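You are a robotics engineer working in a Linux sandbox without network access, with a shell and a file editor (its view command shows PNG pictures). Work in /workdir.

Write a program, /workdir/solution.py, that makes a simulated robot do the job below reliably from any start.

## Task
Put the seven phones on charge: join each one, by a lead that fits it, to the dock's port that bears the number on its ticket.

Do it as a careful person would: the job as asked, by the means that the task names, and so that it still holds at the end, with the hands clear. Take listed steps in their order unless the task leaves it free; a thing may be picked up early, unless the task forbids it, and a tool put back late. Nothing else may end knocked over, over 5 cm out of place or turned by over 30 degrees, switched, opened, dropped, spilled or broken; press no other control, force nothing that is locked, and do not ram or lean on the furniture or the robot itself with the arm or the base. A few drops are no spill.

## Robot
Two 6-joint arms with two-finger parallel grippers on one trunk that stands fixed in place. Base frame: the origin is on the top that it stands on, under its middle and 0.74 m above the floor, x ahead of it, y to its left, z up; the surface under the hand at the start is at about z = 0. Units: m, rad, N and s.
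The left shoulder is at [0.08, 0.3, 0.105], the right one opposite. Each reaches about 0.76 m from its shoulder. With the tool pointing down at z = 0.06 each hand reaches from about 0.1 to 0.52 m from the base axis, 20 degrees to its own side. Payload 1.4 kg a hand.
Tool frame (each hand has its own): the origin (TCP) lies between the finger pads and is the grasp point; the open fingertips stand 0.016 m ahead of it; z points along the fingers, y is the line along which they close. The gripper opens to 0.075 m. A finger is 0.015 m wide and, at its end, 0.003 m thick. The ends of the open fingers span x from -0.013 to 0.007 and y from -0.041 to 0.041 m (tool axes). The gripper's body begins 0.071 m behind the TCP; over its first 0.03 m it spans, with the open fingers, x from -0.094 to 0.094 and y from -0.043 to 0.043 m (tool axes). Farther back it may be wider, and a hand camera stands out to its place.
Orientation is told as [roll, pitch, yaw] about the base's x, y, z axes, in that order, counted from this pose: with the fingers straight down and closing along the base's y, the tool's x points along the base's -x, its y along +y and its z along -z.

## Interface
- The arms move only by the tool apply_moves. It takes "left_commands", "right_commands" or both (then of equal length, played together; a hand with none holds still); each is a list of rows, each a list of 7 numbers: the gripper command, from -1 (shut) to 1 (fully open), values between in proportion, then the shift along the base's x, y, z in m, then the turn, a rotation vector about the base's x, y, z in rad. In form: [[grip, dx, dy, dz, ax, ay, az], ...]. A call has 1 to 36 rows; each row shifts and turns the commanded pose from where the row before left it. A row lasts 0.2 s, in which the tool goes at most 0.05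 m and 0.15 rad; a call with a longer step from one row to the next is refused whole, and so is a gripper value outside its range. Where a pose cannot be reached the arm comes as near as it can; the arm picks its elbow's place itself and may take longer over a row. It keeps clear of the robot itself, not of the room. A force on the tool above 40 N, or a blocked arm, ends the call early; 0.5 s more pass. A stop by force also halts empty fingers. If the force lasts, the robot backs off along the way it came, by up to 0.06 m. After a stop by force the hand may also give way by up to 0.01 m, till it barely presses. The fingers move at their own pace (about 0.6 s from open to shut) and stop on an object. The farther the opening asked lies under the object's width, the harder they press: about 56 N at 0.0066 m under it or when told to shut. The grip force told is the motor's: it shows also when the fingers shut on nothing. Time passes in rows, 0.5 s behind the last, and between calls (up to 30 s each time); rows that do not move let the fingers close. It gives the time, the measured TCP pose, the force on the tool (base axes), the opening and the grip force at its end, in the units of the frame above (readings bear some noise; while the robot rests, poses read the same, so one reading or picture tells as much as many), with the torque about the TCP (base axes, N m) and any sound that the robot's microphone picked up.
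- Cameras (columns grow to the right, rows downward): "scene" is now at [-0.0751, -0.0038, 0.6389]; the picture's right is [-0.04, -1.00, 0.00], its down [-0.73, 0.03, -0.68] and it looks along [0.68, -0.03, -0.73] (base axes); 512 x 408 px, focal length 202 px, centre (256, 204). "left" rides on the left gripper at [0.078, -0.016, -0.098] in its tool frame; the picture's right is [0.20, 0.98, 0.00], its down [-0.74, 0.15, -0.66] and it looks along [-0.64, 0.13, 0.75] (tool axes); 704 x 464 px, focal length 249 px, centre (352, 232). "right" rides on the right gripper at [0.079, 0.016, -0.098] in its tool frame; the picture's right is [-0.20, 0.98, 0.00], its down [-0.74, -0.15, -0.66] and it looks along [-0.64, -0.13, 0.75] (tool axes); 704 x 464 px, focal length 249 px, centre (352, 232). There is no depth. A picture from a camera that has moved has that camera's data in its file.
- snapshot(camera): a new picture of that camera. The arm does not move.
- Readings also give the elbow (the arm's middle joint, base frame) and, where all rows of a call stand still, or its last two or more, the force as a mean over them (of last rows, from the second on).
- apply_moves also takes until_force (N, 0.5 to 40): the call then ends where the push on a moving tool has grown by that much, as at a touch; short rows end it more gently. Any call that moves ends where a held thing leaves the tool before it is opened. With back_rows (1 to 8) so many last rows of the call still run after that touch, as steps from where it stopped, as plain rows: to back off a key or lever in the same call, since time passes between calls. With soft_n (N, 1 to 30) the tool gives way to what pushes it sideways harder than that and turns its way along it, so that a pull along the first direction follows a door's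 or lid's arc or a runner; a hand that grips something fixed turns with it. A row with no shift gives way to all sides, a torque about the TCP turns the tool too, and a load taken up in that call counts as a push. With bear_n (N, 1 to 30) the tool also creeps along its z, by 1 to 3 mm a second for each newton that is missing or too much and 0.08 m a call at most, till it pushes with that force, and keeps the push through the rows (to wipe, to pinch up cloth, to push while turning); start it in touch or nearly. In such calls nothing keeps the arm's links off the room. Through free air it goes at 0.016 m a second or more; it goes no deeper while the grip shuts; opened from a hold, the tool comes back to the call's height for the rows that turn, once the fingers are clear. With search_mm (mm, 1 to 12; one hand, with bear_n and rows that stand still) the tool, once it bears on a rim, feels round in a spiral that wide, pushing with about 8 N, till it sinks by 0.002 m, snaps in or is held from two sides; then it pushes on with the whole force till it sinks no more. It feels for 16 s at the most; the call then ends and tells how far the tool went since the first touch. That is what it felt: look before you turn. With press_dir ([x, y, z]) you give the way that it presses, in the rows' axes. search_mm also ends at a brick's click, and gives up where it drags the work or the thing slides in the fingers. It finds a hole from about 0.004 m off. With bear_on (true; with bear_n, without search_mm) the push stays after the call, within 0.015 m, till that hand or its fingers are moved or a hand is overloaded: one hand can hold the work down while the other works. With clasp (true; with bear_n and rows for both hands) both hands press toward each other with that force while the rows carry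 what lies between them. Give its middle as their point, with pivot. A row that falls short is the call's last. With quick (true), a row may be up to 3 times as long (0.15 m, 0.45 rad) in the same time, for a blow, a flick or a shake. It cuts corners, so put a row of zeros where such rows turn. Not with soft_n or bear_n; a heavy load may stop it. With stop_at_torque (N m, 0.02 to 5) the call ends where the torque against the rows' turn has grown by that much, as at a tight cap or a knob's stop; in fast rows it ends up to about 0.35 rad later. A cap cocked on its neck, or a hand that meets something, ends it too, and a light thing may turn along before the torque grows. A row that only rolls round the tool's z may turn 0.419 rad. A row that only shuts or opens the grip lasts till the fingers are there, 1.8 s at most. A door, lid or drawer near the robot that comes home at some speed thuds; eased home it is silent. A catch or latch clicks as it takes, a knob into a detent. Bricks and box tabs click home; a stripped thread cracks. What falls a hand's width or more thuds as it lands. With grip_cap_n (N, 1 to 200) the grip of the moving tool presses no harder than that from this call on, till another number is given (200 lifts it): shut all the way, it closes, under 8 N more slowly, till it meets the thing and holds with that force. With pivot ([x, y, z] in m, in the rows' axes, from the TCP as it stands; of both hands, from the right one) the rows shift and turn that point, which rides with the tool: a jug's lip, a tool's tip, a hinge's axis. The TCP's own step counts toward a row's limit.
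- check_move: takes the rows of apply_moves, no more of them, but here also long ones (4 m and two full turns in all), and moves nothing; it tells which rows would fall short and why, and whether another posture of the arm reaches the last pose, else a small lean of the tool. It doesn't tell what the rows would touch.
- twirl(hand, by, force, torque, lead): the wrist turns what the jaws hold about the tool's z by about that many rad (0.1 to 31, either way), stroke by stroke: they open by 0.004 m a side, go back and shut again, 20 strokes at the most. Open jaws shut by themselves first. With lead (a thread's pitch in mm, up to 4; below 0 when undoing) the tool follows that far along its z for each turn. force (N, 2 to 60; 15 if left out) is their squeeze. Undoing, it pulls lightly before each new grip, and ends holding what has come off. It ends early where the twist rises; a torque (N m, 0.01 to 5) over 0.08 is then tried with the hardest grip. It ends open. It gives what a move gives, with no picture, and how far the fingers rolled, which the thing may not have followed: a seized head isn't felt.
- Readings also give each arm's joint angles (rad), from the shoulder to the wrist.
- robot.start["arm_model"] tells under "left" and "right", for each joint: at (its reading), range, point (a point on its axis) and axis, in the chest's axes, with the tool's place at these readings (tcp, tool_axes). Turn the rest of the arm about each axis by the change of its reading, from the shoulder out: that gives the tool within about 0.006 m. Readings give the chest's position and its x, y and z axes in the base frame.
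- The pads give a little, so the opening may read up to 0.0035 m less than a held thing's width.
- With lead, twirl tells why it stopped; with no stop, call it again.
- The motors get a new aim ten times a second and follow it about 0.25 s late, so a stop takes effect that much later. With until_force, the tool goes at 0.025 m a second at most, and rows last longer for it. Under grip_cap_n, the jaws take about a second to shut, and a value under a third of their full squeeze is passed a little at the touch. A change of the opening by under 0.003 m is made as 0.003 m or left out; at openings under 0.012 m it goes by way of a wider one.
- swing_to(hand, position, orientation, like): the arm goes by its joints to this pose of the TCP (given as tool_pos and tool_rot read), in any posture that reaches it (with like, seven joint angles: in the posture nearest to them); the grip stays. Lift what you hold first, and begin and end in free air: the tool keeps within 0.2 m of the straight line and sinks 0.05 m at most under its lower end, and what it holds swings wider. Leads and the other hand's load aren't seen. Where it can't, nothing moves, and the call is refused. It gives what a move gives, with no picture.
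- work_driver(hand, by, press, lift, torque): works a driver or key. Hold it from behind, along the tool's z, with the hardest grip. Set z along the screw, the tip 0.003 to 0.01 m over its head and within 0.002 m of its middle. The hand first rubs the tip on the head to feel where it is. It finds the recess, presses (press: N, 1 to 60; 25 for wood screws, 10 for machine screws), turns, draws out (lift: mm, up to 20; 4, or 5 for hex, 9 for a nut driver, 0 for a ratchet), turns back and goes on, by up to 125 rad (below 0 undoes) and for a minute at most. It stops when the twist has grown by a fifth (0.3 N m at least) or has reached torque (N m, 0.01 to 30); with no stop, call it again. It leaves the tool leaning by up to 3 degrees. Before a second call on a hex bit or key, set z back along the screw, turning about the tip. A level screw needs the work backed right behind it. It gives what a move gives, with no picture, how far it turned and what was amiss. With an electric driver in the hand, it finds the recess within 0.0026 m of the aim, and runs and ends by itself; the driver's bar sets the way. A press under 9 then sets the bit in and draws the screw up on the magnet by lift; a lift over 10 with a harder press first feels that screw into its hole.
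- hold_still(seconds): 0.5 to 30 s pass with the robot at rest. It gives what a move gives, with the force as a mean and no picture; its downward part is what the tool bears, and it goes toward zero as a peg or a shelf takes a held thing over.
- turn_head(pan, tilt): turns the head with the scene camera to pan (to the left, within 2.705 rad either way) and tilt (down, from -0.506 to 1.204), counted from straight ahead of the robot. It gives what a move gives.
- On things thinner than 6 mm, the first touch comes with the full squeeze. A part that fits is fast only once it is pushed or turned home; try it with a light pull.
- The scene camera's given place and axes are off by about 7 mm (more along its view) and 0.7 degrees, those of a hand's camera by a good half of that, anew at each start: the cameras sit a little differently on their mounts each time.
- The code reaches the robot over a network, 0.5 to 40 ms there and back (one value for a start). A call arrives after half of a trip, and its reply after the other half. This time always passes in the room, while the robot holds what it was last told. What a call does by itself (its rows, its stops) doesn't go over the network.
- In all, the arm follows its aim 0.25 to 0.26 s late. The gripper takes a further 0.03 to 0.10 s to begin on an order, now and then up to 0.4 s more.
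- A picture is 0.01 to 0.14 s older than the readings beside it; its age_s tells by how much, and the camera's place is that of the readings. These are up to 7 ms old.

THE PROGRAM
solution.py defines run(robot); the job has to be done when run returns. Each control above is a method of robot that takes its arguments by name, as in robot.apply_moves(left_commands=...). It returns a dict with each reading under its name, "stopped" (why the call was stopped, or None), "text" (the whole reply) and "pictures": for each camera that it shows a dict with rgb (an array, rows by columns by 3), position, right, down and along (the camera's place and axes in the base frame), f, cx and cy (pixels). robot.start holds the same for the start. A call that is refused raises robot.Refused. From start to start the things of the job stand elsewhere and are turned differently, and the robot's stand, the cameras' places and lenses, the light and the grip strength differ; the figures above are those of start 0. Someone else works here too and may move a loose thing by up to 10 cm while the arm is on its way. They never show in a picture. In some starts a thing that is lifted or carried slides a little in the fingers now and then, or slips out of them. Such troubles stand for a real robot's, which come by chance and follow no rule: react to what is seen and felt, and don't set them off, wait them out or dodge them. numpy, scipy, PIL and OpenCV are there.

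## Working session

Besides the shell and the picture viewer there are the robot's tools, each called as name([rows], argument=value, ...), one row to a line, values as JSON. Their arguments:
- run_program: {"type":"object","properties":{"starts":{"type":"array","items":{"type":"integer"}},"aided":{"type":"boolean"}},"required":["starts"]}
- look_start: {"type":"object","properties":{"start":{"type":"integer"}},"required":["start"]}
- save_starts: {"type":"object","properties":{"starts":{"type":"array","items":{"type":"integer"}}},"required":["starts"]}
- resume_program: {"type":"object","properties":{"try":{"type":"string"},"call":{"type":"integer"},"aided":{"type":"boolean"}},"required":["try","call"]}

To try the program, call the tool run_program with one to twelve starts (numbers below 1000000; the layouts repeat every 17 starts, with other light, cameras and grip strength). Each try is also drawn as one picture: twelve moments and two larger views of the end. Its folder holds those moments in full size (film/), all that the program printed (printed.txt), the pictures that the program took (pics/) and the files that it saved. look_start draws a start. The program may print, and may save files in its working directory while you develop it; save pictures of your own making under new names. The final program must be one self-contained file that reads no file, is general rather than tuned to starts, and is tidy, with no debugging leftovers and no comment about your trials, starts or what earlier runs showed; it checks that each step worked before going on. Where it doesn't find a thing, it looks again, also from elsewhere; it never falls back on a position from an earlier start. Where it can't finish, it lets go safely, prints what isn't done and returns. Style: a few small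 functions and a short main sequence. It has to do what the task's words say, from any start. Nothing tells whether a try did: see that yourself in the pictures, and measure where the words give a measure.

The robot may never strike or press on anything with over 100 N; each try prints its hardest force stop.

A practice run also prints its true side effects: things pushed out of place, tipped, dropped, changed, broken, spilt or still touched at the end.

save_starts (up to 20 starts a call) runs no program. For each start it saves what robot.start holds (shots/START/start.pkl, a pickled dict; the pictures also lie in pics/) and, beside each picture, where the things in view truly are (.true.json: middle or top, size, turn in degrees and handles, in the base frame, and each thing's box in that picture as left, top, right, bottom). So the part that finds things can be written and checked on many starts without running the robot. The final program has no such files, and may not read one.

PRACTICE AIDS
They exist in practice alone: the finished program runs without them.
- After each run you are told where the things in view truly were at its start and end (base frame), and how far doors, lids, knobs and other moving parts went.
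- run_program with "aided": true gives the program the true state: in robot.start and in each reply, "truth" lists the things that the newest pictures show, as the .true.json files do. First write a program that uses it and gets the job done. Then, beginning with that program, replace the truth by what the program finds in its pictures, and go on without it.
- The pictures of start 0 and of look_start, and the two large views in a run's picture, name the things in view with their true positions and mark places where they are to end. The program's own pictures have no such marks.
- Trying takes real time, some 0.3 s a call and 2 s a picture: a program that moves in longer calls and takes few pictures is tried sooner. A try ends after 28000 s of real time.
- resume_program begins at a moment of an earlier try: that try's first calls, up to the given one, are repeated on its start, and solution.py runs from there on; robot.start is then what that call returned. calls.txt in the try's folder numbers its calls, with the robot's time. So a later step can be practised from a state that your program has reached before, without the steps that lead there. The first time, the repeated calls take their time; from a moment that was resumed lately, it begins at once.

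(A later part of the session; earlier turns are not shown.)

```bash
cd /workdir && cat p1.py
```

```text
"""Put seven phones on charge: join each, by a lead that fits, to the port named on its ticket.

Places are in the dock's frame: x into the dock from its face, y to the left, z up from the table.
The dock is the landmark by which every hand picture tells where the hand truly is.
A plug's frame lies in the middle of its body's front, with x along the pin.
"""
from collections import namedtuple

import cv2
import numpy as np
from numpy.linalg import inv, norm, solve
from scipy.optimize import linear_sum_assignment
from scipy.spatial.distance import cdist
from scipy.spatial.transform import Rotation

MM = 0.001
PITCH = 0.088
PORT_Y = (3.5 - np.arange(8)) * PITCH
PHONE_Y = (3 - np.arange(7)) * PITCH
OVERHANG = 0.013
GOOD_FIT = 0.75

Kind = namedtuple("Kind", "length width height pin hole_width hole_height socket_z ticket_z")
KINDS = {
    "wide": Kind(0.026, 0.016, 0.008, 0.009, 0.0136, 0.0058, 0.0217, None),
    "slim": Kind(0.022, 0.012, 0.007, 0.006, 0.0090, 0.0030, 0.0644, 0.0686),
    "round": Kind(0.022, 0.009, 0.009, 0.010, 0.0057, 0.0057, 0.0664, 0.0726),
}
# Red, green and blue as shares of the table's, which takes out the light and the camera's cast.
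METAL = np.array([0.84, 1.0, 1.36])
COLOURS = {"black": (0.31, 0.38, 0.52), "grey": (0.88, 1.07, 1.52), "white": (1.32, 1.58, 2.14),
           "red": (1.11, 0.44, 0.55), "yellow": (1.3, 1.31, 0.52), "green": (0.37, 1.0, 0.82),
           "blue": (0.33, 0.64, 1.6)}

DOWN = np.diag([-1.0, 1.0, -1.0, 1.0])
# A finger's corners in the tool's frame, with y counted from its pad.
FINGER = MM * np.array([(x, y, z) for z, xs, thick in ((16, (-8, 4), 2.5), (-34, (-54, 7), 20), (-64, (-63, 7), 20))
                        for x in xs for y in (0, thick)])
PALM = MM * np.array([(x, y, z) for x in (-63, 14) for y in (-40, 40) for z in (-66, -100)])
SEEN_TIP = MM * np.array([3, 1.6, 14.5])


# ---------------------------------------------------------------- geometry

def pose(position=(0, 0, 0), turn=(0, 0, 0)):
    T = np.eye(4)
    T[:3, :3] = Rotation.from_rotvec(turn).as_matrix()
    T[:3, 3] = position
    return T


def shift(x=0.0, y=0.0, z=0.0):
    return pose((x, y, z))


def turn_of(T):
    return Rotation.from_matrix(T[:3, :3]).as_rotvec()


def heading(T):
    return np.arctan2(T[1, 0], T[0, 0])


def place(T, points):
    return np.asarray(points) @ T[:3, :3].T + T[:3, 3]


def gap(goal, T):
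    """The shift and turn that take T to the goal."""
    return np.r_[goal[:3, 3] - T[:3, 3], turn_of(goal[:3, :3] @ T[:3, :3].T)]


def nudge(T, step):
    return pose(T[:3, 3] + step[:3], step[3:]) @ shift(*-T[:3, 3]) @ T


def spread(metres, radians):
    return np.diag(np.repeat([metres, radians], 3) ** 2)


def grid(*axes):
    return np.stack(np.meshgrid(*axes, indexing="ij"), -1).squeeze()


def span(first_mm, last_mm, step_mm=0.25):
    return MM * np.linspace(first_mm, last_mm, round(abs(last_mm - first_mm) / step_mm) + 1)


def fingers(opening):
    return [(FINGER + (0, opening / 2, 0)) * (1, side, 1) for side in (1, -1)]


def corners(x0, x1, width, height):
    return grid((x0, x1), (-width / 2, width / 2), (-height / 2, height / 2)).reshape(-1, 3)


# ---------------------------------------------------------------- pictures

def blur(image, sigma):
    return cv2.GaussianBlur(np.float32(image), (0, 0), sigma)


def sample(image, pixels):
    flat = np.float32(pixels).reshape(-1, 2)
    rows = np.pad(flat, ((0, -len(flat) % 1024), (0, 0))).reshape(-1, 1024, 2)
    values = cv2.remap(image, rows, None, cv2.INTER_CUBIC, borderMode=cv2.BORDER_REPLICATE)
    return values.reshape(-1, *image.shape[2:])[:len(flat)].reshape(pixels.shape[:-1] + image.shape[2:])


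def hull_mask(shape, pixels):
    outline = cv2.convexHull(np.int32(np.rint(pixels * 16)))
    return cv2.fillConvexPoly(np.zeros(shape, np.uint8), outline, 1, shift=4)


class View:
    """A picture; those of the hand cameras, which hang upside down, are turned upright."""

    def __init__(self, picture, way=-1):
        self.rgb = np.ascontiguousarray(picture["rgb"][::way, ::way], np.float32)
        self.grey = self.rgb.mean(2)
        self.hidden = np.zeros(self.grey.shape, np.uint8)
        self.focal, self.centre = picture["f"], np.array([picture["cx"], picture["cy"]]) - 0.5
        axes = np.column_stack([way * picture["right"], way * picture["down"], picture["along"]])
        self.camera = pose(picture["position"], turn_of(axes))

    def project(self, points):
        return points[..., :2] / np.maximum(points[..., 2:], 0.01) * self.focal + self.centre

    def pixels(self, points):
        return self.project(place(inv(self.camera), points))

    def hide(self, points):
        """Leave out what a convex body covers; its corners are given in the camera's frame."""
        self.hidden |= cv2.dilate(hull_mask(self.grey.shape, self.project(points)), disc(2))

    def shows(self, pixels):
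        inside = ((pixels > 3) & (pixels < np.array(self.grey.shape[::-1]) - 4)).all(-1)
        return inside & (sample(self.hidden, pixels) == 0)

    def normals(self, edges):
        """Where edge points lie in the picture, and the way across each to its bright side."""
        at = self.pixels(edges[:, :3])
        along, bright = (self.pixels(edges[:, :3] + 1e-4 * edges[:, i:i + 3]) - at for i in (3, 6))
        across = along[:, ::-1] * (-1, 1) / (norm(along, axis=1, keepdims=True) + 1e-12)
        return at, across * np.sign((across * bright).sum(1, keepdims=True))


# ---------------------------------------------------------------- the dock

def edge_line(start, end, count, bright):
    """Rows of a point, the way along the edge and the way to its bright side."""
    points = np.linspace(start, end, count + 2)[1:-1]
    return np.hstack([points, np.tile(np.r_[(end - start) / norm(end - start), bright / norm(bright)], (count, 1))])


def edge_frame(middle, half_a, half_b, count, bright_inside):
    middle, a, b = np.array([middle, half_a, half_b])
    return np.vstack([edge_line(middle + out - along, middle + out + along, count, -out if bright_inside else out)
                      for out, along in ((a, b), (-a, b), (b, a), (-b, a))])


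def socket_pose(kind, y):
    return shift(0 if kind == "wide" else -OVERHANG, y, KINDS[kind].socket_z)


def socket_edges(kind, y):
    middle, half_y, half_z = socket_pose(kind, y)[:3, 3], KINDS[kind].hole_width / 2, KINDS[kind].hole_height / 2
    if kind == "round":
        out = np.array([(0, np.cos(a), np.sin(a)) for a in np.arange(14) * np.pi / 7])
        return np.hstack([middle + half_y * out, np.cross(out, (1, 0, 0)), out])
    return edge_frame(middle, (0, half_y, 0), (0, 0, half_z), 4, False)


class Dock:
    """The edges of the dock's number plates, ports, phone sockets and tickets."""

    def __init__(self):
        self.pose = np.eye(4)
        self.kinds = ["slim"] * len(PHONE_Y)
        self.filled = {}

    def edges(self, eye_z=1.0):
        parts = [edge_frame((0, y + 0.0078, 0.0234), (0, 0.0243, 0), (0, 0, 0.0199), 9, True) for y in PORT_Y]
        parts += [edge_frame((0.0275, y, KINDS[kind].ticket_z), (0.0185, 0, 0), (0, 0.0185, 0), 7, True)
                  for kind, y in zip(self.kinds, PHONE_Y) if eye_z > KINDS[kind].ticket_z + 0.02]
        sockets = [("wide", y) for y in PORT_Y] + list(zip(self.kinds, PHONE_Y))
        return np.vstack(parts + [socket_edges(kind, y) for kind, y in sockets if y not in self.filled])

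    def clearance(self, points):
        """How near the points come to the dock, its phones and the plugs that are in."""
        x, z = points[:, 0], points[:, 2]
        gaps = [np.maximum(-x, z - 0.06), np.maximum(-OVERHANG - x, abs(z - 0.069) - 0.011)]
        gaps += [cdist(points, place(socket_pose(kind, y), grid(span(-5, -25, 5), 0, 0))) - 0.009
                 for y, kind in self.filled.items()]
        return min(part.min() for part in gaps)


def best_camera(view, edges, trials):
    """Of the trial camera poses, the one that lays the edges best on the picture's."""
    slope = np.dstack(np.gradient(blur(np.log(view.grey + 15), 2.0))[::-1])
    slope = slope * (view.hidden == 0)[..., None] / (norm(slope, axis=2, keepdims=True) + 0.02)
    across = view.normals(edges)[1]
    scores = []
    for part in np.array_split(inv(trials), len(trials) // 500 + 1):
        at = view.project(edges[:, :3] @ part[:, :3, :3].transpose(0, 2, 1) + part[:, None, :3, 3])
        scores.append(((sample(slope, at) * across).sum(2) * view.shows(at)).sum(1))
    return trials[np.concatenate(scores).argmax()]


def find_edges(image, at, across, reach):
    """How far across each point the nearest rise in brightness lies, and how far to trust it."""
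    steps = np.arange(-reach - 1, reach + 1.01, 0.5)
    profile = sample(image, at[:, None] + steps[:, None] * across[:, None])
    rise = profile[:, 2:] - profile[:, :-2]
    peak = 1 + (rise[:, 1:-1] * np.exp(-0.3 * (steps[2:-2] / reach) ** 2)).argmax(1)
    row = np.arange(len(peak))
    before, top, after = (rise[row, peak + i] for i in (-1, 0, 1))
    between = np.clip((before - after) / np.minimum(2 * (before - 2 * top + after), -1e-6), -1, 1)
    return steps[peak + 1] + 0.5 * between, np.clip(top / (profile[row, peak + 1] + 15) / 0.05 - 0.3, 0, 1)


def fit_camera(view, edges, guess, doubt):
    """Refine the view's camera pose on the edges; gives its covariance and the share of edges that agree."""
    image, prior = blur(view.grey, 0.7), inv(doubt)
    for reach in (8, 6, 4, 3, 2, 1.5, 1.5):
        seen = edges[view.shows(view.pixels(edges[:, :3]))]
        if len(seen) < 50:
            return doubt, 0
        at, across = view.normals(seen)
        offset, trust = find_edges(image, at, across, reach)
        moved = [view.project(place(inv(nudge(view.camera, step)), seen[:, :3])) for step in 1e-5 * np.eye(6)]
        slope = ((moved - at) * across).sum(2).T / 1e-5
        step = np.zeros(6)
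        for _ in range(6):
            weight = trust / (1 + ((offset - slope @ step) / (0.3 * reach)) ** 2) ** 2 / (0.5 * reach) ** 2
            information = slope.T * weight @ slope + prior
            step = solve(information, slope.T @ (weight * offset) - prior @ gap(view.camera, guess))
        view.camera = nudge(view.camera, step)
    return inv(information), np.mean((abs(offset - slope @ step) < 0.7) & (trust > 0.3))


def find_dock(view, edges):
    """The dock's rough pose in the base frame, from the scene camera."""
    camera = view.camera
    spots = grid(np.arange(0.36, 0.56, 0.006), np.arange(-0.24, 0.24, 0.008), np.arange(-0.15, 0.16, 0.025))
    view.camera = shift(-0.46) @ camera
    trials = inv([pose((x, y, 0), (0, 0, yaw)) for x, y, yaw in spots.reshape(-1, 3)]) @ camera
    return camera @ inv(best_camera(view, edges[::3], trials))


def aim_camera(view, edges, steps=3):
    """Turn the view's camera to where it fits the edges best, by at most so many steps of three pixels."""
    angles = 0.012 * np.arange(-steps, steps + 1)
    turns = grid(angles, angles, angles[1::2]).reshape(-1, 3)
    view.camera = best_camera(view, edges[::2], view.camera @ np.array([pose(turn=turn) for turn in turns]))


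def search_camera(view, edges):
    """Place a camera whose guess may be many degrees off. The ports repeat, so the guess settles which is which."""
    guess, fits = view.camera, {}
    for offset in 0.015 * np.vstack([np.zeros(3), np.eye(3), -np.eye(3)]):
        view.camera = shift(*offset) @ guess
        aim_camera(view, edges, 13)
        for _ in range(4):
            share = fit_camera(view, edges, view.camera, spread(0.03, 0.1))[1]
            view.camera = shift(y=PITCH * np.round((guess - view.camera)[1, 3] / PITCH)) @ view.camera
        fits[share] = view.camera
        if share > GOOD_FIT:
            break
    view.camera = fits[max(fits)]


def miscount(views, edges):
    """The ports repeat, so all the views may lie one port off; gives the shift that sets them right."""
    def agreement(offset):
        count = 0
        for view in views:
            at, across = view.normals(edges - offset * np.eye(9)[1])
            away, trust = find_edges(blur(view.grey, 0.7), at, across, 1.5)
            count += np.where((abs(away) < 1) & (trust > 0.3), 1, -1) @ view.shows(at)
        return count

    return shift(y=max((0, PITCH, -PITCH), key=agreement))


def patches(views, points):
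    """The grey values at the points in each view that shows them all, the nearest view first."""
    views = sorted(views, key=lambda view: norm(view.camera[:3, 3] - points[0, 0]))
    return [sample(view.grey, view.pixels(points)) for view in views if view.shows(view.pixels(points)).all()]


def read_tickets(views, kinds):
    """For each phone the y of the port whose number looks like the one on its ticket."""
    tickets = [patches(views, (0, y, KINDS[kind].ticket_z) + grid(span(38.5, 10), span(13, -13), 0))
               for kind, y in zip(kinds, PHONE_Y)]
    plates = [patches(views, grid(0, y + span(30, 10), span(36, 11)).swapaxes(0, 1)) for y in PORT_Y]
    if not all(tickets + plates):
        return None
    scores = np.array([[max(cv2.matchTemplate(a, b, cv2.TM_CCOEFF_NORMED).max() for a in ticket for b in plate)
                        for plate in plates] for ticket in tickets])
    phones, ports = linear_sum_assignment(-scores)
    DEBUG.update(scores=scores)  # dev
    return PORT_Y[ports] if scores[phones, ports].min() > 0.6 else None


def read_socket(views, y):
    """Whether the phone at y has a slim or a round socket: a dark hole in a light rim."""
    dy, dz = grid(np.arange(-7, 7.1, 0.25), np.arange(-3.5, 3.6, 0.25)).transpose(2, 0, 1)
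    outside = {"slim": np.maximum(abs(dy) - 4.5, abs(dz) - 1.5), "round": np.hypot(dy, dz) - 2.85}
    scores = {}
    for kind, beyond in outside.items():
        hole, rim = beyond < -0.3, (beyond > 0.1) & (beyond < 1.2)
        template = np.float32(rim / rim.sum() - hole / hole.sum())
        around = place(socket_pose(kind, y), MM * grid(0, np.arange(-8.5, 8.6, 0.25), np.arange(-5, 5.1, 0.25)))
        scores[kind] = sum(cv2.matchTemplate(np.log(patch + 30), template, cv2.TM_CCORR).max()
                           for patch in patches(views, around)[:3])
    DEBUG.setdefault("sock", []).append(scores)  # dev
    return max(scores, key=scores.get) if all(scores.values()) else None


# ---------------------------------------------------------------- plugs

Sighting = namedtuple("Sighting", "quality colour kind pose cable roundness")
POSSIBLE, LIKELY, SURE = 0.35, 0.65, 0.95


def colour_gap(image, colour, darkest, brightest):
    """How far each pixel is from the colour under any light in that range."""
    light = np.clip(image @ colour / (colour @ colour), darkest, brightest)
    return norm(image - light[..., None] * colour, axis=-1)


def colour_name(colour):
    gaps = {name: norm(np.log(colour / known)) for name, known in COLOURS.items()}
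    return min(gaps, key=gaps.get) if min(gaps.values()) < 0.55 else None


def window(image, spot, radius):
    return image[spot[0] - radius:spot[0] + radius + 1, spot[1] - radius:spot[1] + radius + 1]


def disc(radius):
    return cv2.getStructuringElement(cv2.MORPH_ELLIPSE, (2 * radius + 1,) * 2)


class TableMap:
    """A view redrawn as from above, a pixel to the millimetre, with colours as shares of the table's."""

    def __init__(self, view):
        self.eye = view.camera[:3, 3]
        self.origin = np.array([-0.42, self.eye[1] - 0.36, 0.0045])
        points = self.origin + MM * grid(np.arange(470), np.arange(720), 0)
        at = view.pixels(points)
        self.shown = view.shows(at) & (norm(points - self.eye, axis=2) < 2.8 * self.eye[2])
        known = self.shown & np.pad(np.ones((370, 620), bool), 50)
        rgb = np.maximum(sample(view.rgb, at), 0) + 8
        usual = np.median(rgb[known], axis=0)
        bare = (known & (colour_gap(rgb / usual, np.ones(3), 0.6, 1.5) < 0.09))[..., None].repeat(3, 2)
        table = (blur(rgb * bare, 10) + 0.02 * usual) / (blur(bare, 10) + 0.02)
        self.colour = np.where(known[..., None], rgb / table, 1)
        self.cover = colour_gap(self.colour, np.ones(3), 0.72, 1.15)

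    def values(self, image, points):
        return sample(image, (points[..., :2] - self.origin[:2])[..., ::-1] / MM)

    def clutter(self, spots):
        """The share of the table round each spot that is covered or out of sight."""
        return self.values(blur(np.where(self.shown, self.cover > 0.17, 0.2), 13), spots)

    def trace(self, start, colour):
        """Poses 5 mm apart along the cable that runs back from the start."""
        likeness = np.float32(np.minimum(self.cover, 0.3) - np.minimum(colour_gap(self.colour, colour, 0.4, 1.1), 0.5))
        poses, ray = [start], grid(span(-2, -16, 2), 0, 0)
        for _ in range(16):
            bends = [poses[-1] @ pose(turn=(0, 0, bend)) for bend in np.linspace(-0.4, 0.4, 9)]
            poses.append(max(bends, key=lambda T: self.values(likeness, place(T, ray)).sum()) @ shift(-0.005))
        return poses

    def outline(self, points, corner, size):
        """Where a convex body covers the map, in the square window at that corner."""
        rays = points - self.eye
        flat = self.eye + rays * (self.origin[2] - self.eye[2]) / rays[:, 2:]
        return hull_mask((size, size), ((flat - self.origin)[:, :2] / MM - corner)[:, ::-1]) > 0

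    def parts(self, kind, plug, spot, radius):
        """Masks of a plug's top, whole body, pin and cable."""
        length, width, height, pin, pin_width, pin_height = KINDS[kind][:6]
        box = corners(0.7 * MM - length, -0.7 * MM, width - 1.4 * MM, height - MM)
        top, body, nose, tail = (self.outline(place(plug, points), spot - radius, 2 * radius + 1) for points in (
            box[1::2] * (1, 0.6, 1), box, corners(0, pin - 0.5 * MM, pin_width - 2 * MM, pin_height - 1.5 * MM),
            corners(-length - 0.016, -length, 0.003, 0.002)))
        return top, body, nose & ~body, tail & ~body

    def evidence(self, spot, colour):
        """How much more each pixel round the spot looks like the plug's top, side and pin than like anything else."""
        around, other = window(self.colour, spot, 46), np.minimum(window(self.cover, spot, 46), 0.3)
        top, side, metal = (colour_gap(around, *shades) for shades in (
            (colour, 0.85, 1.15), (colour, 0.4, 1.1), (METAL, 0.4, 0.9)))
        rivals = ((top, np.minimum(other, metal + 0.1)), (side, other), (metal, np.minimum(other, top + 0.1)))
        return np.float32(np.dstack([np.tanh(3 * (rival - own) / (rival + own + 0.02)) for own, rival in rivals]))

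    def match(self, evidence, kind, spot):
        """The score and pose of the best plug of this kind whose body lies about at that pixel."""
        def attempt(yaw):
            plug = pose(self.origin + MM * np.r_[spot, 0], (0, 0, yaw)) @ shift(KINDS[kind].length / 2)
            top, body, nose, tail = self.parts(kind, plug, spot, 34)
            scores = cv2.matchTemplate(evidence, np.float32(np.dstack([top, body & ~top | tail, nose])), cv2.TM_CCORR)
            best = np.exp((scores - scores.max()) / 4)
            offset = (np.indices(scores.shape) * best).sum((1, 2)) / best.sum() - 12
            return scores.max(), yaw, shift(*offset * MM) @ plug

        rough = max(map(attempt, np.arange(24) * np.pi / 12))[1]
        return max(map(attempt, rough + np.arange(-4, 5) * 0.04))[::2]

    def sightings(self, wanted):
        """The plugs of the kinds wanted for each colour; the thickest spots that are not table are tried first."""
        solid = np.uint8(blur(self.cover, 0.8) > 0.17)
        untried = 1 - cv2.dilate(cv2.erode(solid, disc(17)), disc(30))
        for _ in range(60):
            depth = blur(cv2.distanceTransform(solid, cv2.DIST_L2, 5), 1) * untried
            if depth.max() < 3.8:
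                return
            spot = np.array(np.unravel_index(depth.argmax(), depth.shape))
            window(untried, spot, 5)[:] = 0
            slant = (self.origin[:2] + MM * spot - self.eye[:2]) / self.eye[2]
            colour = np.median(window(self.colour, spot + np.int32(3 * slant), 2), axis=(0, 1))
            if not wanted.get(name := colour_name(colour)):
                continue
            evidence = self.evidence(spot, colour)
            fits = {kind: self.match(evidence, kind, spot) for kind in wanted[name]}
            kind = max(fits, key=lambda kind: fits[kind][0] + 75 * (kind == "wide"))
            plug = fits[kind][1]
            top, body, nose, tail = self.parts(kind, plug, spot, 46)
            near, far = (cv2.dilate(np.uint8(body | nose | tail), disc(radius)) > 0 for radius in (2, 5))
            filled, wired, spilt = ((evidence[part, 1] > 0).mean() for part in (body, tail, far & ~near))
            tipped, hidden = (evidence[nose, 2] > 0).sum() / (nose.sum() + 1), 1 - window(self.shown, spot, 46)[far].mean()
            remote = norm(plug[:3, 3] - self.eye) + norm(np.log(colour / COLOURS[name]))
            quality = 0.32 + filled + 0.35 * tipped + 0.25 * wired - 2.5 * spilt - hidden - 1.2 * remote
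            DEBUG.update(fits=fits, quality=(filled, spilt, wired, tipped, hidden, remote))  # dev
            if quality > LIKELY:
                window(solid, spot, 46)[near] = 0
            if quality > POSSIBLE:
                yield Sighting(quality, name, kind, plug, self.trace(plug @ shift(-KINDS[kind].length), colour),
                               fits["round"][0] - fits["slim"][0] if kind != "wide" else 0)
DEBUG = {}  # dev
```

```bash
cd /workdir && cat dev/trail.py build.sh dev/ed.py; ls; ls tmp; cat tmp/sum.py tmp/seat.py
```

```text
import os, sys, pickle, time  # dev
sys.path.insert(0, '/workdir/dev')
from rec import Rec
np.set_printoptions(suppress=True, linewidth=220, precision=1)
G = {}
def recorded(robot):
    G['r'] = Rec(robot); G['f'] = open('views.pkl', 'wb'); G['t'] = 0; G['d'] = []
    return G['r']
def note(*a):
    if 'r' not in G: return
    print(G['r'].n, f"{G['t']:.0f}s", *[' '.join(str(x).split()).replace('[ ', '[').replace(' ]', ']') if isinstance(x, np.ndarray) else x for x in a], flush=True)
def show(d): return np.r_[d[:3] * 1000, np.degrees(d[3:])]
def flat(T): return np.rint(np.r_[T[:2, 3] * 1000, np.degrees(heading(T))]).astype(int)
def keep(arm, view):
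    if 'f' in G: pickle.dump((G['r'].n, arm.side, view.angles, view.camera, arm.mount, arm.width, arm.bias), G['f']); G['f'].flush()
def focus(plug): G['plug'] = plug
def truth_of(colour, wide):
    for t in G['r'].last.get('truth') or []:
        w = t['name'].split()
        if w[-1] == 'plug' and w[0] == colour and (w[1] == 'wide') == wide:
            k = KINDS[w[1]]
            return pose(t['centre'], (0, 0, np.radians(t['yaw'] + 90))) @ pose(turn=(0, np.radians(90 - t['tilt']), 0)) @ shift((k.length - k.pin) / 2)
def true_dock(): return shift(0.4582, np.median(G['d'] or [0]))
def off(seen):
    T = truth_of(seen.colour, seen.kind == 'wide') if 'r' in G else None
    if T is None: return ''
    if 'plug' not in G: G['d'].append(T[1, 3] - seen.pose[1, 3])
    d = inv(T) @ true_dock() @ seen.pose
    return np.r_[d[:2, 3] * 1000, np.degrees(heading(d))]
def true_gap(mouth):
    p = G['plug']; T = truth_of(p.colour, p.kind == 'wide')
    return None if T is None else show(gap(inv(true_dock()) @ T @ shift(KINDS[p.kind].pin), mouth))
def restore(robot, d, n):
    import re
    robot = recorded(robot); first = pickle.load(open(f'/workdir/runs/{d}/log.pkl', 'rb'))[2]
    for p in first['pictures'].values(): p['rgb'] = cv2.imdecode(p['png'], 1)[..., ::-1]
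    robot.start = first; job = Job(robot); r = robot.hold_still(seconds=0.5)
    for arm in job.arms: arm.read(r)
    text = open(f'/workdir/runs/{d}/printed.txt').read()
    x, y, a = map(float, re.search(r'dock \[(.*?)\]', text).group(1).split()); job.dock.pose = pose((x * MM, y * MM, 0), (0, 0, 0.025 * round(np.radians(a) / 0.025)))
    job.dock.kinds = ['slim', 'slim', 'round', 'slim', 'slim', 'round', 'slim']; job.ports = PORT_Y[[1, 0, 4, 2, 6, 5, 7]]
    G['d'] = [round((y + 10) / 100) * 0.1 - 0.0103]
    with open(f'/workdir/runs/{d}/views.pkl', 'rb') as f:
        while True:
            try: r = pickle.load(f)
            except Exception: break
            if r[0] <= n:
                arm = job.arms[r[1] == 'right']; arm.mount, arm.bias = r[4], r[6]; arm.doubt = np.diag([0.005] * 6 + [0.002] * 3) ** 2
    for arm in job.arms: arm.opening = 0 if arm.width < 0.016 else arm.width
    h = [l for l in text.split('\n') if ' held ' in l and int(l.split()[0]) <= n]
    if h:
        v = np.array(re.search(r'\[(.*?)\]', h[-1]).group(1).split(), float); G['held'] = DOWN @ pose(v[:3] * (MM, 0, MM), (0, np.radians(v[4]), 0))
    return robot, job
BUDGET = 1300
def force_now(arm): return np.array(G['F'][arm.side + '_wrist_force'])
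def true_held(arm, held):
    p = G['plug']; T = truth_of(p.colour, p.kind == 'wide')
    return None if T is None else show(gap(inv(arm.tool() @ held) @ inv(true_dock()) @ T, np.eye(4)))
def extra(r):
    G['F'] = r; G['t'] = r['t']
    return [] if r['t'] == 0 else [l for l in r['text'].split('\n') if not l.startswith(('t:', 'left_', 'right_', 'chest', 'head', 'left joints', 'right joints', 'stops so'))]

def probe(t, plug):
    y = 0.016 if plug.kind == 'wide' else 0.013
    slow = [t.at(x, y) for x in MM * np.array([-20, -6, -4, -3, -2, -1, 0, 1, 2])]
    fast = [t.at(x, y) for x in MM * np.array([-20, -3, 0, 2])]
    s = t.strain(0.012, 0, 0); out = []
    t.go(t.at(-0.02, y), t.at(-0.006, y))
    out.append(t.go(t.at(-0.026, y), t.at(-0.006, y)))
    out.append(t.go(*slow))
    out.append(t.go(slow[-1] + s))
    out.append(t.go(*fast, fast[-1] + s))
    note('  probe', plug.kind, t.arm.side, *[show(o - (0, y, 0, 0, 0, 0))[[0, 1, 2, 4]] for o in out])
    t.go(t.at(-0.026), t.at(-0.006))
cd /workdir
if [ "$1" = final ]; then cat p1.py p2.py | grep -v '# dev$' > solution.py; else cat p1.py p2.py dev/trail.py > solution.py; fi
python -c "import solution"
class Ed:
    def __init__(s,f): s.f='/workdir/'+f; s.s=open(s.f).read()
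    def __enter__(s): return s
    def __exit__(s,e,*a):
        if e is None: open(s.f,'w').write(s.s)
    def rep(s,a,b):
        assert s.s.count(a)==1,(s.s.count(a),a)
        s.s=s.s.replace(a,b)
    def cut(s,a,b,new):
        i=s.s.index(a); j=s.s.index(b,i) if b else len(s.s); s.s=s.s[:i]+new+s.s[j:]
build.sh
dev
p1.py
p2.py
pics
runs
shots
solution.py
start0
tmp
a.png
an.py
an2.py
cal1.pkl
cal1.py
cal2.py
cal3.py
cal4.py
cal5.pkl
cal5.py
cal6.pkl
cal6.py
cal7.py
col.py
exp2.py
fing.py
fr.py
fr2.py
hand0.png
hand1.png
hand2.png
m.py
mont.py
mont2.py
nose.pkl
ortho.py
over.pkl
p.sh
p1_018.py
p1_v1.py
p2_018.py
p2_v1.py
pk.py
pl.py
pnp.py
reach.py
scene0.png
scene1.png
scene2.png
seat.py
side.py
sight.pkl
sum.py
t1.pkl
t1.py
t2.py
t3.py
t4.py
t5.py
t6.py
t7.pkl
t7.py
t8.py
tips.py
tips2.py
tx.sh
u1.py
u2.py
u3.pkl
u3.py
u4.py
u5.py
u6.py
u7.py
u8.py
u9.py
v1.py
v2.pkl
v2.py
v3.py
v4.py
w1.py
w2.py
w3.py
w4.py
w5.py
w6.py
w7.py
w8.py
w9.py
xy.pkl
z.py
import re,sys,glob,numpy as np
def arrs(l): return [np.array(x.replace(',',' ').split(),float) for x in re.findall(r'\[([-\d\. ,e]+)\]',l)]
quiet='-q' in sys.argv
for d in sorted(sum([glob.glob(f'runs/{a}' if 'start' in a else f'runs/{a}_start*') for a in sys.argv[1:] if a[0]!='-'],[])):
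    T=open(d+'/printed.txt').read(); out=[]; prev=None
    for m,part in zip(re.findall(r'(\d+) \d+s == ',T),T.split(' == ')[1:]):
        L=part.split('\n'); w=L[0].split(); a=arrs(L[0]); g=re.sub(r'q\S+ ','',L[0].split('] ')[-1])
        s=f"{w[0][:4]}{w[1][0].upper()}"
        if not a: s+=' '+' '.join(w[2:])
        else: s+='(%d,%d,%d)'%tuple(a[0])+('NOGRASP' if g=='None' else '' if 'True' in g else 'tug'+re.sub(r"[()' ]|False|eft|ight",'',g)[:12])
        if 'None' not in g and ' held ' not in part and a: s+=' unseen'
        for l in L:
            if ' held [' in l:
                wd=float(l.split('width')[1].split()[0])*1e3; z=float(l.split('tip z')[1].split()[0])*1e3
                if z>4.8 or (abs(wd-{'w':14.8,'s':11.2,'r':8}[w[1][0]])>.35 if 'True' in g else not .4<wd<4): s+=f' w{wd:.1f}z{z:.1f}'
            if ' nose ' in l and abs(float(l.split()[3])-1)>1.6: t=arrs(l); s+=' n'+l.split()[3]+(f'/t{t[0][2]:.1f}p{t[0][4]:.0f}' if t else '')
            if ' lag ' in l and np.linalg.norm(arrs(l)[0][:3])>20: s+=' LAG%d'%np.linalg.norm(arrs(l)[0][:3])
            if '!!' in l and 'heard: snap' not in l: s+=' !'+l.split()[0]+('blk' if 'blocked' in l else 'reach' if 'reach' in l else 'FORCE' if 'force' in l else 'left' if 'left the tool' in l else l.split('!!')[1][6:40])
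            if ' lay ' in l: s+=' lay'
            if ' sweep ' in l: s+=' SWEEP'
            if 'edge' in l: s+=' edge'
            if ' sunk ' in l: s+=' sunk'
        s=re.sub(r'( !\d+reach| SWEEP){4,}',' STUCK',s)
        p=part.count(' peck '); s+=f' p{p}' if p>1 or p and 'SEATED' not in part else ''
        s+=' OK' if 'SEATED' in part else ''
        if quiet and re.fullmatch(r'\S+( p2)? OK',s): s=s.split('(')[0]+'+'; out.append(s); prev=None; continue
        if quiet and re.fullmatch(r'\S+tug\S+ lay',s): out.append(s.split('(')[0]+'~+'); prev=None; continue
        k=re.sub(r'\(.*?\)','',s)
        if k==prev: out[-1]+='"'
        else: out.append(m+':'+s)
        prev=k
    e=re.search(r'(\d+ \d+s) END (\d+)',T)
    print(d[5:],e and f'END {e.group(2)} in {e.group(1)}',' | '.join(out).replace('+ | ','+ ').replace('~+','~'))
import sys,re,glob,os; sys.path.insert(0,'/workdir/dev')
from lg import *
for d in sorted(sum([glob.glob(f'runs/{a}' if 'start' in a else f'runs/{a}_start*') for a in sys.argv[1:]],[])):
    lg=Log(os.path.basename(d)); out=[]
    jobs=[(int(l.split()[0]),l.split()[3][:4]+l.split()[4][0].upper()) for l in lg.text if ' == ' in l]
    for l in lg.text:
        if 'SEATED' in l:
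            w=l.split(); n=int(w[0]); name=f'{w[3]} {w[4]} plug'; prev=None; s=''
            for k in range(n,len(lg.L)):
                t=[t for t in lg.L[k][2].get('truth') or [] if t['name']==name]
                if t and lg.L[k][0]=='snapshot':
                    cur=np.array([t[0]['centre'][0]*1e3-{'wide':449.6,'slim':437.2,'round':439.2}[w[4]],(t[0]['yaw']+180)%180-90])
                    if prev is None: prev=np.zeros(2)
                    if abs(cur[0]-prev[0])>1.6 or abs(cur[1]-prev[1])>3.5:
                        s+=' %d[%s](%.0f,%.0f)'%(k,[j for j in jobs if j[0]<k][-1][1],*cur); prev=cur
                        if cur[0]<-12: break
            if s: out.append(f'{w[3]}{w[4][0].upper()}@{n}:'+s)
    print(d[5:],' | '.join(out))
```

```bash
cd /workdir && ls runs | tail -30; ls runs/020_start4; ls runs/020_start4/film; ls shots | tr '\n' ' '; cat dev/lg.py dev/rec.py tmp/w1.py
```

```text
013_start13
014_start13
015_start0
015_start12
015_start13
015_start9
016_start0
016_start9
017_start0
018_start1
018_start2
018_start3
018_start4
018_start5
018_start6
018_start7
018_start8
019_start2
019_start5
019_start8
020_start1
020_start10
020_start11
020_start2
020_start3
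020_start4
020_start5
020_start6
020_start7
020_start8
calls.txt
film
film.png
log.pkl
pics
printed.txt
solution.py
views.pkl
00_0s.png
01_64s.png
02_101s.png
03_145s.png
04_205s.png
05_288s.png
06_402s.png
07_553s.png
08_761s.png
09_890s.png
10_1045s.png
11_1209s.png
0 1 10 11 12 13 14 15 16 17 18 19 2 20 21 22 23 24 25 26 27 28 29 3 30 31 32 33 34 35 36 4 5 6 7 8 9 import sys,pickle; sys.path.insert(0,'/workdir/dev'); sys.path.insert(0,'/workdir')
from rec import load
import solution as S
from solution import *
class Log:
    def __init__(s,d):
        s.L=load(f'/workdir/runs/{d}/log.pkl',False); s.V={}; s.text=open(f'/workdir/runs/{d}/printed.txt').read().split('\n')
        with open(f'/workdir/runs/{d}/views.pkl','rb') as f:
            while True:
                try: r=pickle.load(f)
                except Exception: break
                s.V[r[0]]=r[1:]
    def view(s,n):
        side,q,cam,mount,w,bias=s.V[min((k for k in s.V if s.V[k][0] in s.L[n][2]["pictures"]),key=lambda k:abs(k-n))][:6]; p=dict(s.L[n][2]['pictures'][side]); p['rgb']=cv2.imdecode(p['png'],1)[...,::-1]
        v=View(p); v.camera=cam; v.mount=mount; v.side=side; v.width=w; v.angles=q
        for f in fingers(w): v.hidden|=cv2.dilate(hull_mask(v.grey.shape,v.project(place(inv(mount),f))),disc(2))
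        return v
    def true(s,n,colour,wide):
        for t in s.L[n][2].get('truth') or []:
            w=t['name'].split()
            if w[-1]=='plug' and w[0]==colour and (w[1]=='wide')==wide:
                k=KINDS[w[1]]
                return pose(t['centre'],(0,0,np.radians(t['yaw']+90)))@pose(turn=(0,np.radians(90-t['tilt']),0))@shift((k.length-k.pin)/2)
    def jobs(s):
        for part in '\n'.join(s.text).split(' == ')[1:]:
            L=part.split('\n'); yield L[0].split()[:2],L
def crop(v,centre,r=(40,35),k=4,txt=''):
    x,y=np.int32(centre); im=np.pad(v.rgb,((200,200),(200,200),(0,0)))[200+y-r[1]:200+y+r[1],200+x-r[0]:200+x+r[0]]
    im=cv2.resize(np.uint8(255*(im/255)**.7),None,fx=k,fy=k,interpolation=cv2.INTER_CUBIC)[...,::-1].copy()
    cv2.putText(im,txt,(3,14),0,.5,(0,255,255),1); return im
def sheet(tiles,c,out='/workdir/tmp/a.png'):
    tiles=list(tiles)
    while len(tiles)%c: tiles.append(tiles[0]*0)
    cv2.imwrite(out,np.vstack([np.hstack(tiles[i:i+c]) for i in range(0,len(tiles),c)]))
import pickle, time, numpy as np
class Rec:
    """Wraps the robot and logs every call, without pixels."""
    def __init__(s,robot):
        s._r=robot; s.start=robot.start; s.Refused=robot.Refused; s._f=open('log.pkl','wb'); s.n=0
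        s._dump('start',{},robot.start)
    def _dump(s,name,k,r):
        rr={a:b for a,b in r.items() if a!='pictures'}
        rr['pictures']={c:{a:b for a,b in p.items() if a!='rgb'} for c,p in r.get('pictures',{}).items()}
        import cv2
        for c,p in r.get('pictures',{}).items():
            rr['pictures'][c]['png']=cv2.imencode('.png',p['rgb'][...,::-1],[cv2.IMWRITE_PNG_COMPRESSION,1])[1]
        rr['wall']=time.time()
        pickle.dump((name,k,rr),s._f); s._f.flush()
    def __getattr__(s,name):
        def f(*a,**k):
            r=getattr(s._r,name)(*a,**k); s.n+=1; s._dump(name,k,r); s.last=r; return r
        return f
def load(path,decode=True):
    import cv2
    L=[]
    with open(path,'rb') as f:
        while True:
            try: L.append(pickle.load(f))
            except Exception: break
    if decode:
        for n,k,r in L:
            for c,p in r.get('pictures',{}).items():
                if 'png' in p: p['rgb']=np.ascontiguousarray(cv2.imdecode(p.pop('png'),1)[...,::-1])
    return L
import sys; sys.path.insert(0,'/workdir/dev')
from lg import *
tiles=[]; logs={}
for a in sys.argv[1:]:
    d,sel=a.split(':')
    if d not in logs: logs[d]=Log(d)
    lg=logs[d]
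    ks=[k for k in range(1,len(lg.L)) if lg.L[k][0]=='snapshot']
    for k in map(int,sel.split(',')):
        k=ks[k] if k<0 else min(ks,key=lambda j:abs(j-k))
        v=lg.view(k); im=np.uint8(255*(v.rgb[110:]/255)**.7)[...,::-1].copy(); cv2.putText(im,f'{d} {k}',(3,14),0,.5,(0,255,255),1); tiles.append(im)
sheet(tiles,2)
```

```bash
cd /workdir && python tmp/sum.py 018 -q; echo; python tmp/seat.py 018; echo; python tmp/sum.py 020 -q
```

```text
018_start1 END 8 in 966 2428s 23:redW(-37,341,-13) p3 OK | greyR+ 115:greyW(-130,170,30) w14.6z6.2 OK | 151:blueS(-24,87,25)tugr,-0.3,0.72, w11.0z3.3 lay | 168:blueS(-82,-25,-47) unseen | 173:redS(-60,306,62) n2.8/t1.9p1 OK | whitS+ 250:whitW(-27,418,32) n4.0/t0.3p1 p7 OK | blacS+ 398:yellW(-27,-68,-15) !436reach !460reach !462reach lay !466reach LAG39 !467reach !470reach !472reach p3 | 511:blacW(-116,37,2) !546blk OK | 551:greeS(-72,-209,13) STUCK lay p7 | 749:greeS(-84,-254,13) n3.0 STUCK lay p7
018_start2 END 12 in 774 1345s yellW+ yellR+ whitS+ whitW+ 171:redW(-42,123,-45) p6 OK | redS+ blacS+ 321:blacW(-26,-6,-7) !353blk p2 OK | blueS+ 413:greyW(-32,77,-15) unseen" | greeS+ 457:greeW(-70,-280,-20) w2.2z3.6 lay !468 heard: pop LAG23 | 473:greeW(-41,-326,-15) !506reach OK | blueW+ 634:greyW(-32,77,-15) unseen""" | 750:greyR(-127,106,25) unseen"
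018_start3 END 10 in 828 1551s whitS+ whitW+ redS+ 137:redW(-95,191,-8) w0.0z6.0 | 148:redW(-53,232,24) unseen | yellR+ blacW+ blacS+ 377:greeW(-50,-256,15) w14.6z6.4 lay p7 | 463:greeS(-42,-295,22) n4.0 p6 OK | 541:blueW(-33,11,10) p4 OK | blueS+ 634:greyW(-11,68,-65)NOGRASP" | greyR+ 674:redW(-44,240,28) unseen" | 725:yellW(-35,-98,103)NOGRASP | 727:greeW(-70,-359,-70)tugr,0,0.3, unseen" | 736:greyW(-10,68,-50)NOGRASP" | 740:redW(-43,241,28) unseen" | 749:greeW(-70,-359,-70)tugr,0,0.3, unseen | 753:greeW(-70,-359,-70)tugr,0,0.3, w16.1z1.4 lay | 773:yellW(-35,-99,103)NOGRASP | 816:greyW(-11,68,-52)NOGRASP"
018_start4 END 11 in 694 1381s whitW+ blueS+ yellR+ 131:greeW(-55,-243,7) !161blk OK | 166:greeS(-28,-274,40)NOGRASP" | redS+ 279:whitS(-131,223,-58) n3.8/t0.6p-3 OK | 316:blacW(-38,-78,-23) unseen" | yellW+ blueW+ 395:greyW(-51,96,-10) !413heard: pop OK | 436:greyR(-41,66,53)tugl,-0.6,0.72, w7.9z3.0 lay | greyR+ blacS+ 597:greeS(-28,-274,40)NOGRASP" | 601:blacW(-37,-78,-17)NOGRASP" | 677:greeS(-28,-274,40)NOGRASP" | 681:blacW(-38,-78,-17)NOGRASP"
018_start5 END 8 in 678 1416s whitS+ blacS+ yellW+ yellR+ 201:blacW(-15,-77,-10)NOGRASP" | 206:redS(-42,176,7) p4 OK | 264:redW(-46,215,7)tugl,-0.3,0.72, w14.8z2.9 lay | 282:redW(-111,361,55) unseen | blueS+ greyR+ 424:blueW(-24,38,5)NOGRASP" | greeS+ 463:greeW(-25,-300,-40)NOGRASP" | 468:greyW(-31,140,15)NOGRASP" | 473:greeW(-25,-299,-40)NOGRASP" | 549:blacW(-15,-78,-13)NOGRASP" | 554:redW(-110,360,53) unseen" | 562:greyW(-31,140,15)NOGRASP" | 567:blueW(-24,38,5)NOGRASP" | 571:greeW(-25,-299,-38)NOGRASP" | 647:blacW(-16,-77,-13)NOGRASP" | 652:redW(-110,360,53) unseen" | 660:greyW(-31,139,13)NOGRASP" | 665:blueW(-25,39,7)NOGRASP"
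018_start6 END 11 in 816 1470s whitS+ whitW+ 93:redW(-38,197,0)tugl,-0.9,0.72, w14.8z3.5 lay | redW+ 145:redS(-46,158,-7)tugl,0.9,0.72, | 156:redS(-29,167,10)NOGRASP | blacS+ yellW+ yellR+ blacW+ greeS+ greeW+ 379:greyW(-30,72,-5) lay !495heard: pop p7 | greyW+ greyR+ 575:blueS(-84,-10,-40) unseen" | 643:blueW(-82,-9,-43) unseen | 648:redS(-29,167,10)NOGRASP" | 653:blueS(-97,-34,-15) unseen" | 764:redS(-29,167,10)NOGRASP" | 769:blueS(-85,-11,-45) unseen" | 789:blueW(-82,-9,-43) unseen"
018_start7 END 8 in 656 1361s whitS+ redS+ 92:greeW(-97,-276,-17) !122blk OK | 127:greeS(-22,-329,10)NOGRASP" | greyR+ 167:whitW(-60,341,32) n4.5/t-0.3p-1 lay | 188:whitW(-58,222,7) unseen | yellR+ blueS+ blacW+ 378:greyW(-17,94,-13)NOGRASP" | 383:blacS(-58,-121,58)tugr,-0.6,0.3, w11.0z2.6 lay | blacS+ 433:yellW(-20,-107,65)NOGRASP" | 437:blueW(-18,22,-5)NOGRASP" | 441:greeS(-14,-337,-22)NOGRASP" | 445:yellW(-20,-107,65)NOGRASP" | 526:greyW(-17,94,-13)NOGRASP" | 531:blueW(-17,22,-5)NOGRASP" | 536:whitW(-58,226,7) unseen" | 545:greeS(-14,-338,-22)NOGRASP" | 549:yellW(-20,-107,62)NOGRASP" | 630:greyW(-17,94,-13)NOGRASP" | 635:blueW(-18,22,-5)NOGRASP" | 640:whitW(-58,226,5) unseen"
018_start8 END 10 in 515 718s redS+ 59:whitW(-76,286,15) unseen" | greyR+ blacS+ yellW+ yellR+ 217:blacW(-19,-58,0)NOGRASP" | greeS+ 257:greeW(-32,-312,-47)NOGRASP" | 262:redW(-74,183,-75)tugl,0,0.3, w14.8z2.2 lay | 278:redW(-127,170,-65) !306blk !322blk p2 OK | 327:whitS(-66,247,15) unseen | 331:whitS(-66,247,15) w11.0z4.9 OK | 368:blueS(-36,-25,-25) p4 OK | 426:blueW(-17,24,-10)NOGRASP" | 430:greyW(-18,111,-5)NOGRASP" | 435:greeW(-34,-312,-50)NOGRASP" | whitW+ 477:blacW(-19,-58,0)NOGRASP" | 481:blueW(-17,25,-10)NOGRASP" | 485:greyW(-18,111,-5)NOGRASP" | 490:greeW(-34,-312,-50)NOGRASP" | 495:blacW(-19,-58,0)NOGRASP"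 | 499:blueW(-17,24,-10)NOGRASP" | 503:greyW(-18,111,-5)NOGRASP"

018_start1 greyR@111: 272[whitW](-0,4) 306[whitW](-1,8) 357[whitW](-1,4) | whiteW@352: 352[whitW](-2,1)
018_start2 yellowW@56: 510[greeW](-3,14) | whiteS@127: 155[whitW](-0,4) 167[whitW](-0,8) 185[redW](-1,0) | redS@281: 546[blueW](-0,-4)
018_start3 
018_start4 blueS@91: 408[greyW](-1,14) 410[greyW](-1,18) 414[greyW](-2,56) 416[greyW](12,65) 418[greyW](11,60) 422[greyW](12,66) 430[greyW](12,73) 436[greyW](3,-2) 452[greyR](-16,-11)
018_start5 
018_start6 whiteS@54: 152[redS](-0,5)
018_start7 
018_start8 redS@55: 342[whitS](-0,7)

020_start1 END 12 in 1041 1329s greeS+ yellR+ blacS+ 171:blueS(-8,37,55)NOGRASP""" | greyR+ 243:redS(-47,215,-13) lay | redS+ whitS+ greeW~ greeW+ 463:blacW(-80,-28,25) n5.5/t4.3p-10 n5.2/t4.1p-9 n5.2/t4.5p-9 lay | 495:blacW(-77,-228,-32) n6.8/t6.3p-1 n7.0/t6.4p-1 n6.8/t6.3p-1 lay | 518:blacW(-94,-246,-28) w16.1z3.8 lay | 534:blacW(-78,-230,-15) w16.4z4.2 lay | greyW~ greyW+ blueW~ 664:blueW(-81,-213,2) LAG35 lay | 693:blueW(-86,-4,7) w14.6z6.7 lay | 711:blueW(-82,31,17) w14.9z6.8 lay | whitW+ 784:redW(-37,253,15) p3 OK | yellW~ 883:yellW(-75,-87,25) w7.3z3.8 lay edge | 905:yellW(-66,-110,25) w7.3z3.3 lay edge | yellW+ 976:blueS(-112,-31,-43) w11.0z5.4 OK
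020_start10 END 14 in 933 1160s greeS+ yellR+ blacS+ blueS+ 216:greyR(-20,33,15)tugl,0,57, w0.0z2.5 | greyR~ greyR+ redS+ whitS+ greeW~ greeW+ blacW~ 496:blacW(-101,-9,50) p4 OK | yellW~ 598:yellW(-74,-85,32) w14.8z4.9 OK | greyW~ greyW+ blueW+ whitW~ redW~ redW+ whitW+
020_start11 END 7 in 906 1348s greeS+ 76:yellR(-114,-209,-28) w7.8z6.7 lay | yellR+ blacS+ 186:blueS(-95,-40,0) w11.1z6.3 lay | blueS+ greyR+ redS+ whitS+ 396:greeW(-47,-327,-62)tugr,0,86, w3.0z5.5 lay LAG51 | 414:greeW(-28,-335,-50)tugr,0,96, lay STUCK | 488:greeW try 3 False STUCK | 546:greeW try 4 False STUCK | 604:blacW try 1 False STUCK | 662:blacW try 2 False STUCK | 720:blacW try 3 False STUCK | 778:blacW try 4 False STUCK | 836:yellW try 1 False STUCK | 894:yellW try 2 False STUCK
020_start2 END 8 in 950 1356s greeS+ yellR+ 122:blueS(-79,-1,10) w11.2z6.4 lay | 138:blueS(-94,-39,-5) !161FORCE lay | 180:blacS(-18,25,8) w1.0z2.7 | 193:blueS(-67,-132,-53) w7.4z3.8 lay | 212:blueS(-166,-149,-47) w1.8z7.2 | 224:blacS(-98,-106,-40)tugr,0,57, w4.0z2.9 lay | 247:blacS(-96,-71,22) w1.9z11.7 | 262:blacS(-102,-66,-15)tugr,0,72, w6.1z3.4 lay edge | greyR+ 326:redS(-104,147,-8) !369blk OK | whitS+ 436:greeW(-14,-260,-15)tugr,0,61, w8.8z2.6 lay | 454:greeW(-50,-261,8) !520blk p3 OK | 531:blacW(-199,-115,120) w11.0z8.1 lay | 554:blacW(-113,-83,17) w7.2z12.5 lay edge | 570:blueW(-122,-59,32) n6.5/t0.5p-1 n6.2/t1.0p-0 n11.5/t1.1p-1 lay | 605:blueW(-122,-202,-30) w14.7z6.6 lay | 624:blueW(-84,-232,2) w14.7z5.2 lay p7 | 751:blueW(-99,-210,-2) n9.0/t0.3p0 OK | greyW~ greyW+ 883:blacW(-52,-140,0) w2.7z17.2 | 901:blacW(-27,-149,15)tugr,0,76, w20.2z6.0 lay | redW~
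020_start3 END 12 in 1041 1375s greeS+ yellR+ 120:blacS(-44,-113,-5) w11.2z5.1 OK | blueS+ greyR+ redS+ whitS+ greeW~ greeW~ 405:greeW(-56,-293,-38) w0.0z6.0 | greeW~ blacW~ blacW+ 509:yellW(-55,-82,35) w14.9z8.2 lay | 526:yellW(-80,-33,40) p4 OK | greyW~ greyW+ blueW~ blueW+ 750:whitW(-42,339,22) lay | redW~ redW+ 837:whitW(-84,390,45) w14.9z6.3 lay | 856:whitW(-124,381,50) w14.9z5.8 lay | 874:whitW(-73,370,25) lay p7
020_start4 END 14 in 981 1209s 22:greeS(-51,-282,7) p3 OK | yellR+ blacS+ blueS+ greyR+ redS+ whitS+ greeW~ 406:greeW(-69,-188,37) !451blk OK | 456:blacW(-37,-76,-17) w0.0z6.9 | blacW~ blacW+ 549:yellW(-20,-108,8)tugr,0,46, lay !562 heard: pop | 567:yellW(-94,-14,47) w14.9z7.3 lay | yellW+ 641:greyW(-15,95,-15)tugl,0,56, w0.0z15.4 | 659:greyW(-11,96,-13)tugl,0,61, w0.0z11.3 | 671:greyW(-11,96,-13)tugl,0,61, w0.0z11.7 | greyW~ blueW~ 717:whitW(-23,306,5)tugl,0,51, w0.0z2.4 | blueW+ 782:redW(-32,221,5) lay | whitW~ 818:whitW(-88,355,47) !865blk OK | redW+ greyW+
020_start5 END 14 in 934 1161s greeS+ yellR+ blacS+ blueS+ greyR+ redS+ whitS+ 366:greeW(-23,-303,-39)tugr,0,66, lay !377 heard: pop | 384:greeW(-78,-310,-5) !422blk OK | blacW~ blacW+ yellW~ 522:yellW(-77,-97,28) w14.8z5.0 OK | 576:greyW(-29,140,10) w14.8z6.3 lay | greyW+ 659:blueW(-11,39,-8)tugl,0,51, w0.0z2.3 | blueW~ 698:blueW(-47,112,37)tugl,0,61, lay LAG32 | 716:blueW(-64,127,40) n5.2/t0.7p0 OK | 767:whitW(-41,338,22) lay | 784:redW(-21,225,5)tugl,0,46, w0.0z2.5 | redW~ redW+ whitW+
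020_start6 END 5 in 636 1333s 22:greeS(-94,-299,5) !66blk p2 OK | yellR+ blacS+ blueS+ 255:greyR(-32,34,2)tugl,0,42, w4.1z3.1 lay SWEEP | 308:greyR(-179,-2,32)tugl,0,57, lay SWEEP | 364:greyR(-128,214,0)tugl,0,57, !372left w0.0z4.3 SWEEP | greyR~ 426:whitS(-124,176,5) SWEEP p2 OK | 524:redS(-5,202,-60)NOGRASP SWEEP"" | 626:redS(-6,216,83)NOGRASP
020_start7 END 14 in 1038 1296s greeS+ yellR+ blacS+ blueS+ greyR+ 274:redS(-72,171,13) !318reach OK | whitS+ greeW~ 396:greeW(-72,-204,13) !440blk p2 OK | blacW~ blacW+ 541:yellW(-14,-158,5)tugr,0,61, w0.0z12.7 | 559:yellW(-14,-158,5)tugr,0,61, w0.0z10.3 | 571:yellW(-14,-158,2)tugr,0,61, !577 heard: pop lay | 595:yellW(-7,-170,35)tugr,0,76, lay LAG22 !607 heard: pop | greyW~ greyW+ blueW~ blueW+ 761:redW(-29,242,15) w14.8z5.9 lay | redW+ 829:whitW(-50,347,28) w14.8z5.4 OK | 886:yellW(-197,-104,35) !887reach !889reach !892reach w0.0z73.3 | 900:yellW(-195,-104,32)tugr,0,46, !901reach !903reach !906reach w0.0z70.1 | 914:yellW(-195,-103,32) !915reach !917reach !920reach w0.0z63.0 !924reach | 928:yellW(-195,-104,32)tugr,0,61, !929reach !931reach !934reach w0.0z81.8 | 940:yellW(-195,-104,32) !941reach !943reach !946reach w0.0z54.1 !950reach | 952:yellW(-195,-103,35)tugr,0,76, w1.9z5.5 lay | yellW+
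020_start8 END 14 in 937 1155s greeS+ yellR+ blacS+ 183:blueS(-36,-24,-23) n4.5/t-0.3p-1 n7.2/t0.1p-1 OK | greyR+ 281:redS(-79,165,13) !321blk OK | whitS+ 376:greeW(-26,-313,-40)tugr,0,81, lay !388 heard: pop | 396:greeW(-99,-240,-10) !440blk p2 OK | yellW~ yellW~ yellW+ blacW~ blacW+ greyW~ greyW+ blueW~ blueW+ whitW~ redW~ redW+ 871:whitW(-84,376,47) w14.8z5.4 n3.3/t2.0p-1 n3.3/t1.9p-0 n3.3/t2.7p-1 OK
```

```bash
cd /workdir && python tmp/w1.py 020_start4:4,6,8,14,-4,-3,-2,-1
```

```text
Traceback (most recent call last):
  File "/workdir/tmp/w1.py", line 11, in <module>
    v=lg.view(k); im=np.uint8(255*(v.rgb[110:]/255)**.7)[...,::-1].copy(); cv2.putText(im,f'{d} {k}',(3,14),0,.5,(0,255,255),1); tiles.append(im)
  File "/workdir/dev/lg.py", line 14, in view
    side,q,cam,mount,w,bias=s.V[min((k for k in s.V if s.V[k][0] in s.L[n][2]["pictures"]),key=lambda k:abs(k-n))][:6]; p=dict(s.L[n][2]['pictures'][side]); p['rgb']=cv2.imdecode(p['png'],1)[...,::-1]
                                ~~~^^^^^^^^^^^^^^^^^^^^^^^^^^^^^^^^^^^^^^^^^^^^^^^^^^^^^^^^^^^^^^^^^^^^^^^^^^^^^^
ValueError: min() iterable argument is empty
```

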